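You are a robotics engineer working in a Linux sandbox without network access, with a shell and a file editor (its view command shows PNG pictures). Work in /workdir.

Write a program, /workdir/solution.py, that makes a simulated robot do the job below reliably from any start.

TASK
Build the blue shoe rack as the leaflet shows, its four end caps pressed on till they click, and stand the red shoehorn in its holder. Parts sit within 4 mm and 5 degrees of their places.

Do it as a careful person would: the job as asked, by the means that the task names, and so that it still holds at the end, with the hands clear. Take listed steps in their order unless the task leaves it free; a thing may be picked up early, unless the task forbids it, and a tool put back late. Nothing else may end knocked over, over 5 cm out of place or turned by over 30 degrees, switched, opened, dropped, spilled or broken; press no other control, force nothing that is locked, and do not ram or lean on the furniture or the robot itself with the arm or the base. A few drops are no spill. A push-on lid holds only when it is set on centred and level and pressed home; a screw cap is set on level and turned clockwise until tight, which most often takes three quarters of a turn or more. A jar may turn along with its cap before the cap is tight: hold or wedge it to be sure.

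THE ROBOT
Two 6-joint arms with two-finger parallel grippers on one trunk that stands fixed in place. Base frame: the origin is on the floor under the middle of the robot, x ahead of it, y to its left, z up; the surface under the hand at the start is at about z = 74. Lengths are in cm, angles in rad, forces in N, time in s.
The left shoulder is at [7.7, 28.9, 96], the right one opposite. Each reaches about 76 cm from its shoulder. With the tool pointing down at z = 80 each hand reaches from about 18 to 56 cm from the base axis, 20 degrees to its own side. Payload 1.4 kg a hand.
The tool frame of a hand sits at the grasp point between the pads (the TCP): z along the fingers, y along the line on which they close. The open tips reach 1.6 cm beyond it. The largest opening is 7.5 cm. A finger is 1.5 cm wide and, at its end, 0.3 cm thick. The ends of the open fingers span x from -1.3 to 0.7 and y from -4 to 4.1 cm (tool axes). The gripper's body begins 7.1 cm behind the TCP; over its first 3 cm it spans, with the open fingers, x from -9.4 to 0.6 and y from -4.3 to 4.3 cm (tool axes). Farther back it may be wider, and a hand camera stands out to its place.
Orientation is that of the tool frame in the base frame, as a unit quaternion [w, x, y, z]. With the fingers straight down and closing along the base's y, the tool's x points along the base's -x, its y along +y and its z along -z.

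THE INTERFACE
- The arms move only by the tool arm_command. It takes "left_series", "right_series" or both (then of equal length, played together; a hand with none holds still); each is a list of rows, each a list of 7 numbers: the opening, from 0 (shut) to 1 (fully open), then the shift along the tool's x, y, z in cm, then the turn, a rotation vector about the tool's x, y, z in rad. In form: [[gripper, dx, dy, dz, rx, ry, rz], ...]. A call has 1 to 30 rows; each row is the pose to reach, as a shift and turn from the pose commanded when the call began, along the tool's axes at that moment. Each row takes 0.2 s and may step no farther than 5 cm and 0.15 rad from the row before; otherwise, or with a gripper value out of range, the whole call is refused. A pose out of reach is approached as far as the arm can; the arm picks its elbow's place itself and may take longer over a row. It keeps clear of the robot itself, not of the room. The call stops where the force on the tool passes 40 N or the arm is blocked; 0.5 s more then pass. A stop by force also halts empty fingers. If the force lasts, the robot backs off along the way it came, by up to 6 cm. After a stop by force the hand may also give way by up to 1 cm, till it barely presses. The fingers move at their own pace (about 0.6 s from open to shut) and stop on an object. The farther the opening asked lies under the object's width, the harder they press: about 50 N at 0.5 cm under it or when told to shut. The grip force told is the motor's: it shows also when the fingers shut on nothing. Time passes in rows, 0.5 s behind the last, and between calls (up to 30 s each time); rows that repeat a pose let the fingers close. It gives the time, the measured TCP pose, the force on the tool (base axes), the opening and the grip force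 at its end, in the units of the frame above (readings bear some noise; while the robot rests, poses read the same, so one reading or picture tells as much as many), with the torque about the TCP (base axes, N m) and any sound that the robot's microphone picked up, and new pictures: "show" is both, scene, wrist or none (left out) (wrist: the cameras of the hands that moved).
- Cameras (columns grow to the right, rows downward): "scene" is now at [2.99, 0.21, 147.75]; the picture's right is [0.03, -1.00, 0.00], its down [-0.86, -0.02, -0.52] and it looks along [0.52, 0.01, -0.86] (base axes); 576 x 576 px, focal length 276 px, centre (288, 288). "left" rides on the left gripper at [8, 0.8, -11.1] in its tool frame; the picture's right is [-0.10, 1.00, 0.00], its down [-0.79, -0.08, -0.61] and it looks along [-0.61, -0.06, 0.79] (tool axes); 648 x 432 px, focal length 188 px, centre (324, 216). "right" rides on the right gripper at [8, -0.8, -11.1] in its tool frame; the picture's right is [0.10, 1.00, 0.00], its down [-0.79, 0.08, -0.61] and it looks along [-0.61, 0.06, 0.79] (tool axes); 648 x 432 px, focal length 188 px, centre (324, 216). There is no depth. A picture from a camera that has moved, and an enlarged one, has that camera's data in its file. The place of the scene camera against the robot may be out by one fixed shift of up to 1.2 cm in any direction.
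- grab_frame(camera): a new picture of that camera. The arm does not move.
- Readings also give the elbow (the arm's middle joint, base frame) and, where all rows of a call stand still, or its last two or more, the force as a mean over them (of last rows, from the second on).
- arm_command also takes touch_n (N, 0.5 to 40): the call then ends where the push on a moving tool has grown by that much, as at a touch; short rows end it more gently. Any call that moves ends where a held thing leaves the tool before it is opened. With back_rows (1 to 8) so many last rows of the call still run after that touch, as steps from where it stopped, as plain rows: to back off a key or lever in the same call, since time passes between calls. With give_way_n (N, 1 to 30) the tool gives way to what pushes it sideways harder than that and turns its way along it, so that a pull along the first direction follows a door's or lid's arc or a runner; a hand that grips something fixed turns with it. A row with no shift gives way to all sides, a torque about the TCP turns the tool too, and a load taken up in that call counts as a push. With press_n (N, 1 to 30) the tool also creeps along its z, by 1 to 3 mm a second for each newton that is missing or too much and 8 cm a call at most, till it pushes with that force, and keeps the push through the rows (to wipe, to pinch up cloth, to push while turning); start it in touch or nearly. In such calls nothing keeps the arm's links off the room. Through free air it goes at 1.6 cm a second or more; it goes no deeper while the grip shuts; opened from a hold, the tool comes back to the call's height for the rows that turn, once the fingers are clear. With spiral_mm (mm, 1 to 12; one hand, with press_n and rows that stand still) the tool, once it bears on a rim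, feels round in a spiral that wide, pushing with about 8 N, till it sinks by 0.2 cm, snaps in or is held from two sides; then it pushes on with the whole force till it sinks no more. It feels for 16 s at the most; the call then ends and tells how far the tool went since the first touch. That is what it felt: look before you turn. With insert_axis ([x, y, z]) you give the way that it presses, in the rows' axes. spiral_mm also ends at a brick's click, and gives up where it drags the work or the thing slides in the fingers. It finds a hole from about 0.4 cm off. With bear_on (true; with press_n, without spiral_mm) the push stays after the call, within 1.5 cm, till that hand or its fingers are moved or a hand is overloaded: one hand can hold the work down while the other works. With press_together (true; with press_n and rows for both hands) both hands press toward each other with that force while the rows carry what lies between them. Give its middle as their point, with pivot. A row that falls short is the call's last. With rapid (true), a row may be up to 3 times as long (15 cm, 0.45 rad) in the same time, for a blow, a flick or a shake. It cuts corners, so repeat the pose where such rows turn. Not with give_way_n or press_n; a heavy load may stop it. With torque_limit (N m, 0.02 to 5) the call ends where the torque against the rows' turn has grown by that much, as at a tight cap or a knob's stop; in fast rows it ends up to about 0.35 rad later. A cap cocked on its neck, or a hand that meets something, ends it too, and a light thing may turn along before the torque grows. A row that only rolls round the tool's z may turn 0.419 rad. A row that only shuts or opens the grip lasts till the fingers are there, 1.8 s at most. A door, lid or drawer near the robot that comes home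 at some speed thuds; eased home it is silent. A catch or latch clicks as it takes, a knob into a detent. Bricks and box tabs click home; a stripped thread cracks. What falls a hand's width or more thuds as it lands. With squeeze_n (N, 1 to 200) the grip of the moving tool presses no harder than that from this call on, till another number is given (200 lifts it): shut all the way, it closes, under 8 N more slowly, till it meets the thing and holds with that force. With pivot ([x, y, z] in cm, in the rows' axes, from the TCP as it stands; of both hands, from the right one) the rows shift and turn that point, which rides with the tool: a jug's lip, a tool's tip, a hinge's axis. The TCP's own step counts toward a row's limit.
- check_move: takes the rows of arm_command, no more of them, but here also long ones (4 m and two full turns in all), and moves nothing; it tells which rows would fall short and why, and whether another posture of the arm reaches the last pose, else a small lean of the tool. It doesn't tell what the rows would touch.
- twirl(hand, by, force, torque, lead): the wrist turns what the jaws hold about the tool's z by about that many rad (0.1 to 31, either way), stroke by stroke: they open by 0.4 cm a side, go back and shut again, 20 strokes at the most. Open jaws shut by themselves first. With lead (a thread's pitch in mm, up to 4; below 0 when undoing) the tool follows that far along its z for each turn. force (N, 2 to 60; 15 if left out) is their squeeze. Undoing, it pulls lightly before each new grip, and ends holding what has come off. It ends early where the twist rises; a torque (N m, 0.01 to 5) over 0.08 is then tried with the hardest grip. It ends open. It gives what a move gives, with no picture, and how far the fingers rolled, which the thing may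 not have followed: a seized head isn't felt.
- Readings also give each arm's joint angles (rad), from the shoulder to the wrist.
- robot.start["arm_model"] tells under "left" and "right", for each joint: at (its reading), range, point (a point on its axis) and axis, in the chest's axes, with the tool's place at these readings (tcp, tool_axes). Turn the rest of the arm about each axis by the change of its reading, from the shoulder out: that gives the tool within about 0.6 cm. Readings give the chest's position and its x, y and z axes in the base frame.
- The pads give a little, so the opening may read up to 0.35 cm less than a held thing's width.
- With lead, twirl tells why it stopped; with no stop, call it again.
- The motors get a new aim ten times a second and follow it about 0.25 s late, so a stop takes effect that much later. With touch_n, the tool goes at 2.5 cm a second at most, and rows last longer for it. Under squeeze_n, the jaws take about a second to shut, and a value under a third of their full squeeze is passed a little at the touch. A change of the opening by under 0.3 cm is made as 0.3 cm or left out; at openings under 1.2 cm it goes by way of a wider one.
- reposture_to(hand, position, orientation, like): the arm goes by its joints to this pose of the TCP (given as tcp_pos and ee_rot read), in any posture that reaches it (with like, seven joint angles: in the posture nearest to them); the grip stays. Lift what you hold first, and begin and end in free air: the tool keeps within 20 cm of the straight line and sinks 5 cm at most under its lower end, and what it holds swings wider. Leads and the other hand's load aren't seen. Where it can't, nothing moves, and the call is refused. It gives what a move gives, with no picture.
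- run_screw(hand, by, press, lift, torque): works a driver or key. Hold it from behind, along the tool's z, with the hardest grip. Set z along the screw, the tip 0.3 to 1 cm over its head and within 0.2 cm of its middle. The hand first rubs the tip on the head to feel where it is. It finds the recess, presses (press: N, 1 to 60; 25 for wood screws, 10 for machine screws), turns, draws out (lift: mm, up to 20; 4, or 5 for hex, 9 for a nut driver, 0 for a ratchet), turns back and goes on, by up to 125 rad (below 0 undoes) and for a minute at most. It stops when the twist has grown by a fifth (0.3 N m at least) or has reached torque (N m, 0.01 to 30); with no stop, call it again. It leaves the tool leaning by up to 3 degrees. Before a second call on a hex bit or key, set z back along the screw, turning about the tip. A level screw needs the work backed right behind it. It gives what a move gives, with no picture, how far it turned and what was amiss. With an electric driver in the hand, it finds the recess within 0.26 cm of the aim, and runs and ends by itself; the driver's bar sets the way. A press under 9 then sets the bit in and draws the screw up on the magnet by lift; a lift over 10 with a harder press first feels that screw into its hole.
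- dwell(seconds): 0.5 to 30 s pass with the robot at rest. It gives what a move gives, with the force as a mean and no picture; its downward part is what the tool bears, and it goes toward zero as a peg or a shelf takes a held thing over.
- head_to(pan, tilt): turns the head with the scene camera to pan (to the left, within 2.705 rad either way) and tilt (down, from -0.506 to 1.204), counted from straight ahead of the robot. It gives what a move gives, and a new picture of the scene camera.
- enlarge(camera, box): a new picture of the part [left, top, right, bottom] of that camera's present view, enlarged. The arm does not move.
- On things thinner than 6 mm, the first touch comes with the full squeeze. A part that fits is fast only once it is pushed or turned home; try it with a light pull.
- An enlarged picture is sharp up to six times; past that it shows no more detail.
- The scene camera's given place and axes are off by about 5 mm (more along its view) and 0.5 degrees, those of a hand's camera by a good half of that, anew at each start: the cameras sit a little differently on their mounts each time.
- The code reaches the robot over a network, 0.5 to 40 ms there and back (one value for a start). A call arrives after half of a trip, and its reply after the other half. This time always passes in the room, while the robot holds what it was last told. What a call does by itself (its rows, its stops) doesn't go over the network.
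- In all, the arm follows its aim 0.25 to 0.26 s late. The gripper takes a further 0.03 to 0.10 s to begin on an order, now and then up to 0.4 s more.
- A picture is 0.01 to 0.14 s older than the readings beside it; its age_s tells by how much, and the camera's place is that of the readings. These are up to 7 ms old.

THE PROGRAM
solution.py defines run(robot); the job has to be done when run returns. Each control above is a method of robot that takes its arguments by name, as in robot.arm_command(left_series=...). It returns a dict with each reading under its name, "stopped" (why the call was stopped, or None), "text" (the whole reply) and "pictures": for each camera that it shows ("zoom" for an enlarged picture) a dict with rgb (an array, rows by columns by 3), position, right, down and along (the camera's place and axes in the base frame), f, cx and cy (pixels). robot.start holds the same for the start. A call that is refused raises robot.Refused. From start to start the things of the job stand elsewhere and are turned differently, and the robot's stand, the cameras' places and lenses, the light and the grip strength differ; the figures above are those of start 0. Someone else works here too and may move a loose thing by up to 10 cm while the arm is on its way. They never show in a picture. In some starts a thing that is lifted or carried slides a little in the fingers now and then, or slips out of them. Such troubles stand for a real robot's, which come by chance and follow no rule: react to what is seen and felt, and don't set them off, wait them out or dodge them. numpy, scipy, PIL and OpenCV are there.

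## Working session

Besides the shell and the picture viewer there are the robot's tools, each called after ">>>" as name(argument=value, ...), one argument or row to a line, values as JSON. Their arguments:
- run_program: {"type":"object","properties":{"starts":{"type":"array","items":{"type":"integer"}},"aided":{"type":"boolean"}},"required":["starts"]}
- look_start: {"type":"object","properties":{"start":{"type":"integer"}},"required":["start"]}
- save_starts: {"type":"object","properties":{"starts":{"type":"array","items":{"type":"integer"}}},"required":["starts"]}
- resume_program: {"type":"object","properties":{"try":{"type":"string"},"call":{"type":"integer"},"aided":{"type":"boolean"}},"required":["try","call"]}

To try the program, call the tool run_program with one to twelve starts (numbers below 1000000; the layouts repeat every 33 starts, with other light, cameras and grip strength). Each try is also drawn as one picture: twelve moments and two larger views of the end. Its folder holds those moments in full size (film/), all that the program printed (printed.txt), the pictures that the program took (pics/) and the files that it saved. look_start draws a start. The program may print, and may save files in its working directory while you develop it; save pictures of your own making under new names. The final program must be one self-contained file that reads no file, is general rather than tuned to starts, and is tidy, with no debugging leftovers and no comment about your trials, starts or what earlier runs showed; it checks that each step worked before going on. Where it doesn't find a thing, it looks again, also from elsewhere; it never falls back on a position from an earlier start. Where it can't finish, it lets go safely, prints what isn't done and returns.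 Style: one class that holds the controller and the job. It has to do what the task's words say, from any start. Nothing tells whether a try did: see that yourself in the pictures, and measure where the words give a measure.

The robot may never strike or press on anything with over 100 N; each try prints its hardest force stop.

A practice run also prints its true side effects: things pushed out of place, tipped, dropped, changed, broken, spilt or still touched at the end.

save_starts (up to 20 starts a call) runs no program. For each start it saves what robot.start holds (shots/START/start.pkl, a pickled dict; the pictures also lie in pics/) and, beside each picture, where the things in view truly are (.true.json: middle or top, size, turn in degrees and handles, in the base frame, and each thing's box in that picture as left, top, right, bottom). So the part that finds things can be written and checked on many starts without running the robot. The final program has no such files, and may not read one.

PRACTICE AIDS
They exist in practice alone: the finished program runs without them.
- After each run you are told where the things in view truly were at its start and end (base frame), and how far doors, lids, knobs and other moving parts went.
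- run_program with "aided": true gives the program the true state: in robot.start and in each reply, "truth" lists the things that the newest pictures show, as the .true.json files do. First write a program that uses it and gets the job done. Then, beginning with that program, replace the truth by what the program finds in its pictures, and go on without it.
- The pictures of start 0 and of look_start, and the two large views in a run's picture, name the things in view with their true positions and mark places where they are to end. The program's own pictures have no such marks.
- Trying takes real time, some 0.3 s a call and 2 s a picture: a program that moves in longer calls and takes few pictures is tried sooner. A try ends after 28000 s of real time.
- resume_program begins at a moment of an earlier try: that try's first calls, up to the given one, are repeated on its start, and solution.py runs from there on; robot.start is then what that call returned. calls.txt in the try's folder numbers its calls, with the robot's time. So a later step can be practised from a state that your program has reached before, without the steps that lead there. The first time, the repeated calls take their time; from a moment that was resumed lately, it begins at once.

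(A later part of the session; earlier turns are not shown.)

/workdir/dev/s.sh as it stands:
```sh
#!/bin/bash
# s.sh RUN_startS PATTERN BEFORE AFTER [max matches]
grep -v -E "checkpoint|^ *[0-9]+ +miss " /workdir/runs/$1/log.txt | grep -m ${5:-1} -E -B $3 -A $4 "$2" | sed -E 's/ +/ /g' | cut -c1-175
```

View /workdir/runs/021_start3/film.png

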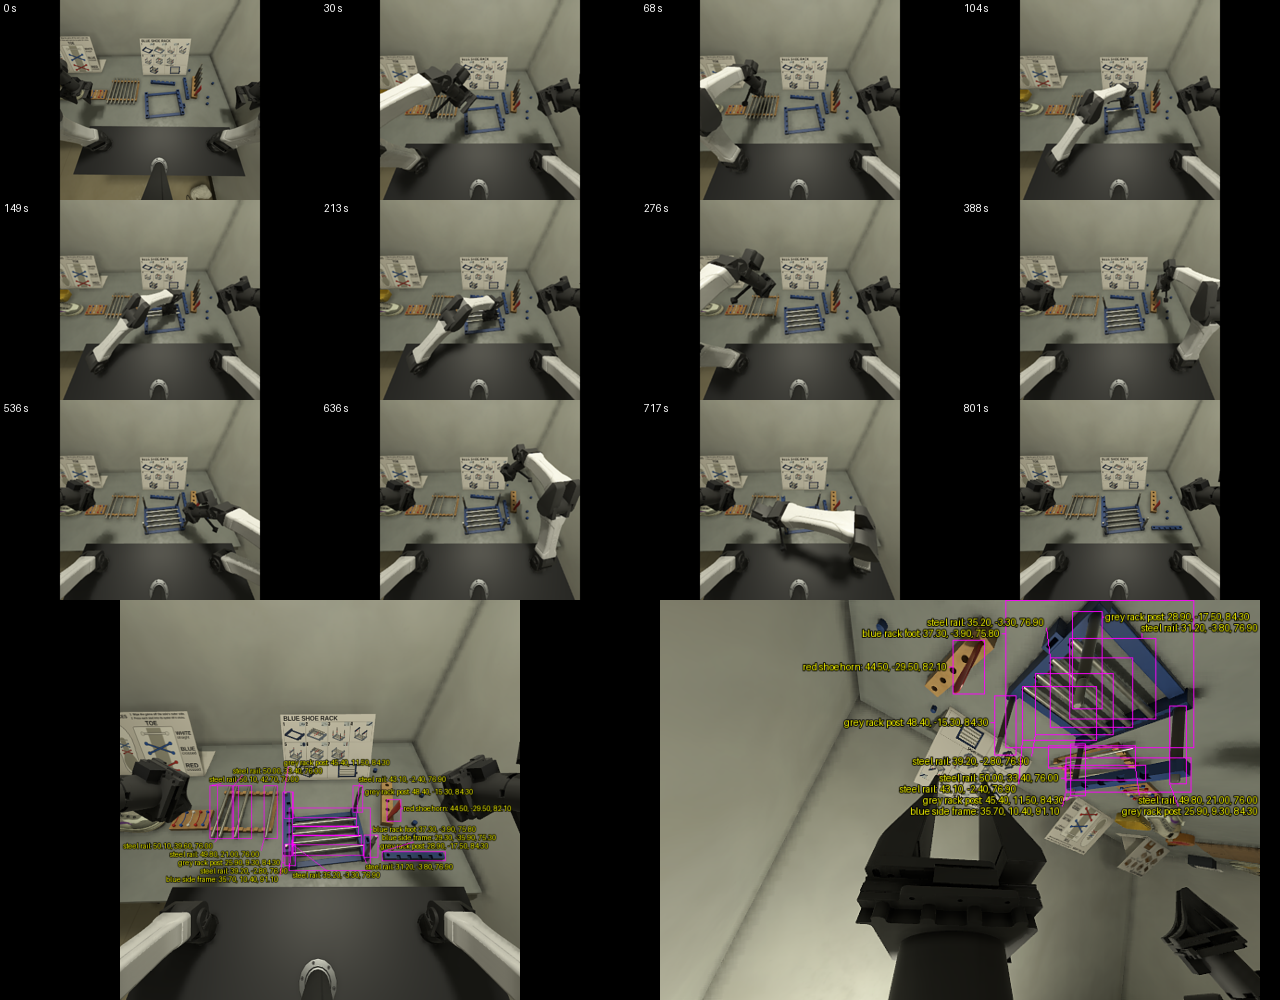

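```bash
cd /workdir && dev/s.sh 021_start3 "slipped" 14 60; ls runs/021_start3/pics | head -30; dev/s.sh 020_start19 "slipped" 10 40
```

```text
 604 obs#88 OK CAP 0.87/173 moved 0.00 
 604 obs#89 OK CAP 0.94/172 moved 0.00 
 604 obs#90 OK FRAME 0.81/357 moved 0.54 | FRAME err [-0.11 -0.05 0. ]
 604 find FRAME(43.2 -22.8 74.0|90) None => True
 604 fit_part side frame(-13.5 0.0 15.8|180) c403
 604 pick Plan(3.2 right FRAME@(57.4 -10.8 76.1|h85 t30 l0) ->(35.5 10.4 89.9|96)) c403
 604 path right 3 to (57.2 -13.3 80.4|h85 t30 l-0) gaps [2.5 2.3]
 621 obs#91 OK FRAME 0.99/280 moved 0.24 | FRAME err [-0.07 0.09 0. ]
 623 settle x1 [-0. 0.03 0.07]
 625 obs#92 OK FRAME 0.90/242 moved 0.06 | FRAME err [-0.05 0.07 0. ]
 628 settle x1 [-0.1 -0.04 0.04]
 629 fingers 0 -> 2.53 F [ 1.6 -0.4 4.1]
 631 lose FRAME(58.4 -2.6 79.4|174) c413
 631 cmd 7 {} at [ 58.09 -10.28 81.91] lag [-0.14 0.05 0.66] F [ 0.5 -0.3 -3.2] w 0.0 stopped in row 7 (right hand): the held thing left the tool; the commanded pose is now th
 631 !! Setback the side frame slipped out of the fingers
 631 !! Setback the side frame slipped out of the fingers
 631 review c413
 631 path right 3 to (27.2 -30.1 111.9|h26 t43 l-14) gaps [2.5 2.5]
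 644 obs#93 OK FOOT 0.86/1235 moved 0.00 
 644 obs#94 OK TRAY 0.84/985 moved 0.01 
 644 obs#95 OK STAND 0.99/292 moved 0.00 
 644 obs#96 OK CAP 0.92/174 moved 0.00 
 644 obs#97 OK CAP 0.91/174 moved 0.00 
 644 obs#98 OK CAP 0.88/173 moved 0.00 
 644 obs#99 OK CAP 0.94/172 moved 0.00 
 644 obs#100 OK FRAME 0.82/357 moved 0.00 | FRAME err [-0.11 -0.05 0. ]
 644 obs#101 OK FRAME 0.99/363 moved 0.14 | FRAME err [-0.08 -0.04 0. ]
 644 find FRAME(58.7 -2.8 74.0|173) None => True
 644 fit_part side frame(-13.5 0.0 15.8|180) c426
 644 pick Plan(3.2 right FRAME@(57.7 -11.0 76.1|h83 t30 l0) ->(35.5 10.4 89.9|96)) c426
 644 path right 3 to (57.4 -13.5 80.4|h83 t30 l-0) gaps [2.5 2.12]
 659 obs#102 OK FRAME 0.98/274 moved 0.13 | FRAME err [-0.08 0.03 0. ]
 662 settle x1 [-0.17 0.04 0.07]
 664 obs#103 OK FRAME 0.90/235 moved 0.04 | FRAME err [-0.06 0.03 0. ]
 666 settle x1 [-0.02 -0.03 -0.24]
 668 fingers 0 -> 2.53 F [9.3 2.3 2.7]
 670 insert right side frame(-13.5 0.0 15.8|180) c436
 670 path right 5 to (27.3 9.6 97.8|h6 t30 l0) gaps [2.5 1.98]
 688 obs#104 OK FOOT 0.85/1941 FRAME 0.90/724 POST 0.98/400 moved 0.09 0.51 | FRAME err [-0.02 0.07 0.06]
 697 settle x2 [ 0.07 -0.07 0.12 0.06 0.03 0.1 ]
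 697 obs#105 OK FOOT 0.86/1590 FRAME 0.91/721 POST 0.97/359 moved 0.20 0.01 | FRAME err [0.01 0. 0.06]
 700 settle x1 [0.05 0.02 0.14 0.05 0.03 0.01]
 709 LOWER side frame from [0.05 0.02 0.49 0.05 0.03 0.36] got 3.73 of 4.1 trail [0.04 0.04 0.35] F [0.7 5.6 0.1] -> [-0.8 -2. 0.9]
 709 obs#106 OK FOOT 0.79/1778 FRAME 0.84/682 POST 0.97/277 moved 0.05 0.00 | FRAME err [0.01 0.08 0.07]
 709 let_go right FOOT(36.9 -2.9 74.0|-84) c466
 715 fingers 3.59 -> 3.61 F [0.7 4.1 1.4]
 717 obs#107 OK FOOT 0.85/1734 FRAME 0.94/889 POST 0.90/227 moved 0.19 0.26 | FRAME err [-0. 0.07 0.08]
 717 fit_part side frame(13.5 0.0 15.8|0) c474
 717 stopover FRAME(43.2 -22.8 74.0|90) => 1.44 Plan(1.2 right FRAME@(47.2 -22.8 76.2|h0 t0 l0) ->(29.0 -36.0 74.0|180))
 717 shift Plan(1.2 right FRAME@(47.2 -22.8 76.2|h0 t0 l0) ->(29.0 -36.0 74.0|180)) c474
 717 pick Plan(1.2 right FRAME@(47.2 -22.8 76.2|h0 t0 l0) ->(29.0 -36.0 74.0|180)) c474
 717 path right None to (47.2 -22.8 81.2|h0 t0 l0) gaps [0.97 1.25]
 717 !! Setback no free way for the right arm
 717 !! Setback no free way for the right arm
 717 !! Setback no free way for the right arm
 717 review c474
 717 path right 2 to (27.2 -30.1 111.9|h26 t43 l-14) gaps [0.97 2.5 ]
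 734 obs#108 OK FOOT 0.86/1158 moved 0.04 
 734 obs#109 OK TRAY 0.84/985 moved 0.00 
 734 obs#110 OK STAND 0.99/292 moved 0.00 
 734 obs#111 OK CAP 0.93/174 moved 0.00 
 734 obs#112 OK CAP 0.91/174 moved 0.00 
 734 obs#113 OK CAP 0.88/173 moved 0.00 
 734 obs#114 OK CAP 0.92/172 moved 0.00 
 734 obs#115 OK FRAME 0.83/357 moved 0.00 | FRAME err [-0.12 -0.03 0. ]
 734 fit_part side frame(13.5 0.0 15.8|0) c486
 734 stopover FRAME(43.2 -22.8 74.0|90) => 1.45 Plan(1.2 right FRAME@(47.2 -22.8 76.2|h0 t0 l0) ->(29.0 -36.0 74.0|180))
 734 shift Plan(1.2 right FRAME@(47.2 -22.8 76.2|h0 t0 l0) ->(29.0 -36.0 74.0|180)) c486
 734 pick Plan(1.2 right FRAME@(47.2 -22.8 76.2|h0 t0 l0) ->(29.0 -36.0 74.0|180)) c486
 734 path right 3 to (47.2 -22.8 81.2|h0 t0 l0) gaps [2.5 1.25]
 748 obs#116 OK FRAME 0.94/247 moved 0.06 | FRAME err [-0.11 -0.07 0. ]
 751 settle x1 [0.05 0.11 0.01]
 753 obs#117 OK FRAME 0.91/231 moved 0.06 | FRAME err [-0.12 -0.08 0. ]
 755 fingers 0 -> 2.53 F [-1.1 0.2 4.2]
 757 obs#118 OK FRAME 0.87/217 moved 0.06 | FRAME err [-0.16 0.04 0.21]
000_left.json
000_left.png
000_right.json
000_right.png
000_scene.json
000_scene.png
001_scene.json
001_scene.png
010_zoom.json
010_zoom.png
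011_zoom.json
011_zoom.png
012_scene.json
012_scene.png
013_zoom.json
013_zoom.png
014_zoom.json
014_zoom.png
015_zoom.json
015_zoom.png
016_zoom.json
016_zoom.png
017_zoom.json
017_zoom.png
018_zoom.json
018_zoom.png
020_zoom.json
020_zoom.png
021_zoom.json
021_zoom.png
 147 pick Plan(0.3 left RAIL@(48.5 28.7 76.6|h4 t10 l0) ->(40.0 -1.5 77.0|-54)) c81
 147 path left 2 to (47.6 28.7 81.5|h4 t10 l0) gaps [2.5 2.5]
 154 obs#24 OK TRAY 0.81/549 moved 0.06 
 159 settle x2 [0.02 0.14 0.05]
 161 obs#25 OK TRAY 0.77/475 moved 0.15 
 163 fingers 0 -> 1.18 F [-1.9 -0.3 1.7]
 165 insert left rail(0.0 2.0 2.9|0) c90
 165 path left 3 to (40.0 -1.4 81.0|h-54 t10 l-0) gaps [2.02 2. ]
 167 lose RAIL(48.3 21.6 80.7|70) c91
 167 cmd 24 {} at [48.5 22.55 81.38] lag [ -7.12 -20.57 1.48] F [ 0.7 -0.1 0. ] w 0.0 stopped in row 7 (left hand): the held thing left the tool; the commanded pose is now the
 167 !! Setback the rail slipped out of the fingers
 167 !! Setback the rail slipped out of the fingers
 167 review c91
 167 path left 2 to (36.0 31.0 114.0|h-0 t54 l-0) gaps [2.5 2.5]
 174 obs#26 OK FOOT 0.89/1384 moved 0.05 
 174 obs#27 OK TRAY 0.83/865 moved 0.09 
 174 obs#28 OK STAND 1.00/265 moved 0.01 
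 174 obs#29 OK FRAME 0.98/434 moved 0.04 | FRAME err [-0.37 -0.12 0. ]
 174 obs#30 OK FRAME 0.90/376 moved 0.03 | FRAME err [-0.28 -0.18 0. ]
 174 obs#31 OK CAP 0.91/174 moved 0.01 
 174 obs#32 OK CAP 0.96/118 moved 0.00 
 174 find CAP(0.0 0.0 0.0|0) None => False
 174 fit_part rail(0.0 2.0 2.9|0) c101
 174 pick Plan(0.3 left RAIL@(47.8 37.9 76.6|h4 t10 l-0) ->(40.0 -1.5 77.0|-54)) c101
 174 path left 2 to (46.9 37.8 81.5|h4 t10 l0) gaps [2.5 2.5]
 181 obs#33 OK TRAY 0.82/626 moved 0.12 
 184 settle x1 [0.02 0.12 0.02]
 185 obs#34 OK TRAY 0.65/541 moved 0.09 
 187 fingers 0 -> 1.18 F [-0.8 -0.3 1.4]
 189 insert left rail(0.0 2.0 2.9|0) c109
 189 path left 3 to (40.0 -1.5 80.9|h-54 t10 l0) gaps [1.87 2. ]
 197 obs#35 OK FOOT 0.86/1605 RAIL 0.92/269 moved 0.06 0.04 | RAIL err [-0.01 -0.01 -0.02]
 202 settle x2 [-0.06 -0.03 0.09 0.05 0.05 -0.12]
 202 obs#36 OK FOOT 0.84/1456 RAIL 0.95/270 moved 0.04 0.02 | RAIL err [ 0.01 0.04 -0.04]
 205 settle x1 [-0.07 0.03 -0.01 -0.05 0.05 -0.07]
 209 LOWER rail from [-0.07 0.03 0.34 -0.05 0.05 0.28] got 1.26 of 1.3 trail [-0.03 -0.05 0.03] F [-5.3 4.4 0.2] -> [-1.8 1.8 1.9]
 209 let_go left FOOT(38.4 -2.7 74.0|-54) c125
 211 fingers 2.3 -> 2.28 F [ 2.3 -2.8 1.2]
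 213 obs#37 OK FOOT 0.84/1720 RAIL 0.96/396 moved 0.12 0.04 | RAIL err [-0.07 0.13 -0.01]
 213 fit_part rail(0.0 -2.0 2.9|0) c131
 213 pick Plan(0.2 left RAIL@(48.4 31.7 76.6|h4 t0 l-0) ->(36.8 -3.8 77.0|-54)) c131
 213 path left 2 to (48.4 31.7 81.6|h4 t0 l-0) gaps [2.5 2.5]
 218 obs#38 OK TRAY 0.67/741 moved 0.12 
 224 settle x2 [0.04 0.03 0.06]
 225 obs#39 OK TRAY 0.77/510 moved 0.14 
 231 settle x2 [-0.11 -0.05 -0.1 ]
 232 fingers 0 -> 1.18 F [8. 0.1 3. ]
 234 insert left rail(0.0 -2.0 2.9|0) c141
 234 path left 3 to (36.7 -3.8 80.8|h-54 t0 l0) gaps [1.85 2. ]
 241 obs#40 OK FOOT 0.83/1379 RAIL 0.95/233 moved 0.16 0.12 | RAIL err [ 0.05 -0.11 0.01]
 248 settle x2 [-0.08 -0.07 0.05 -0.02 -0.03 0.17]
```

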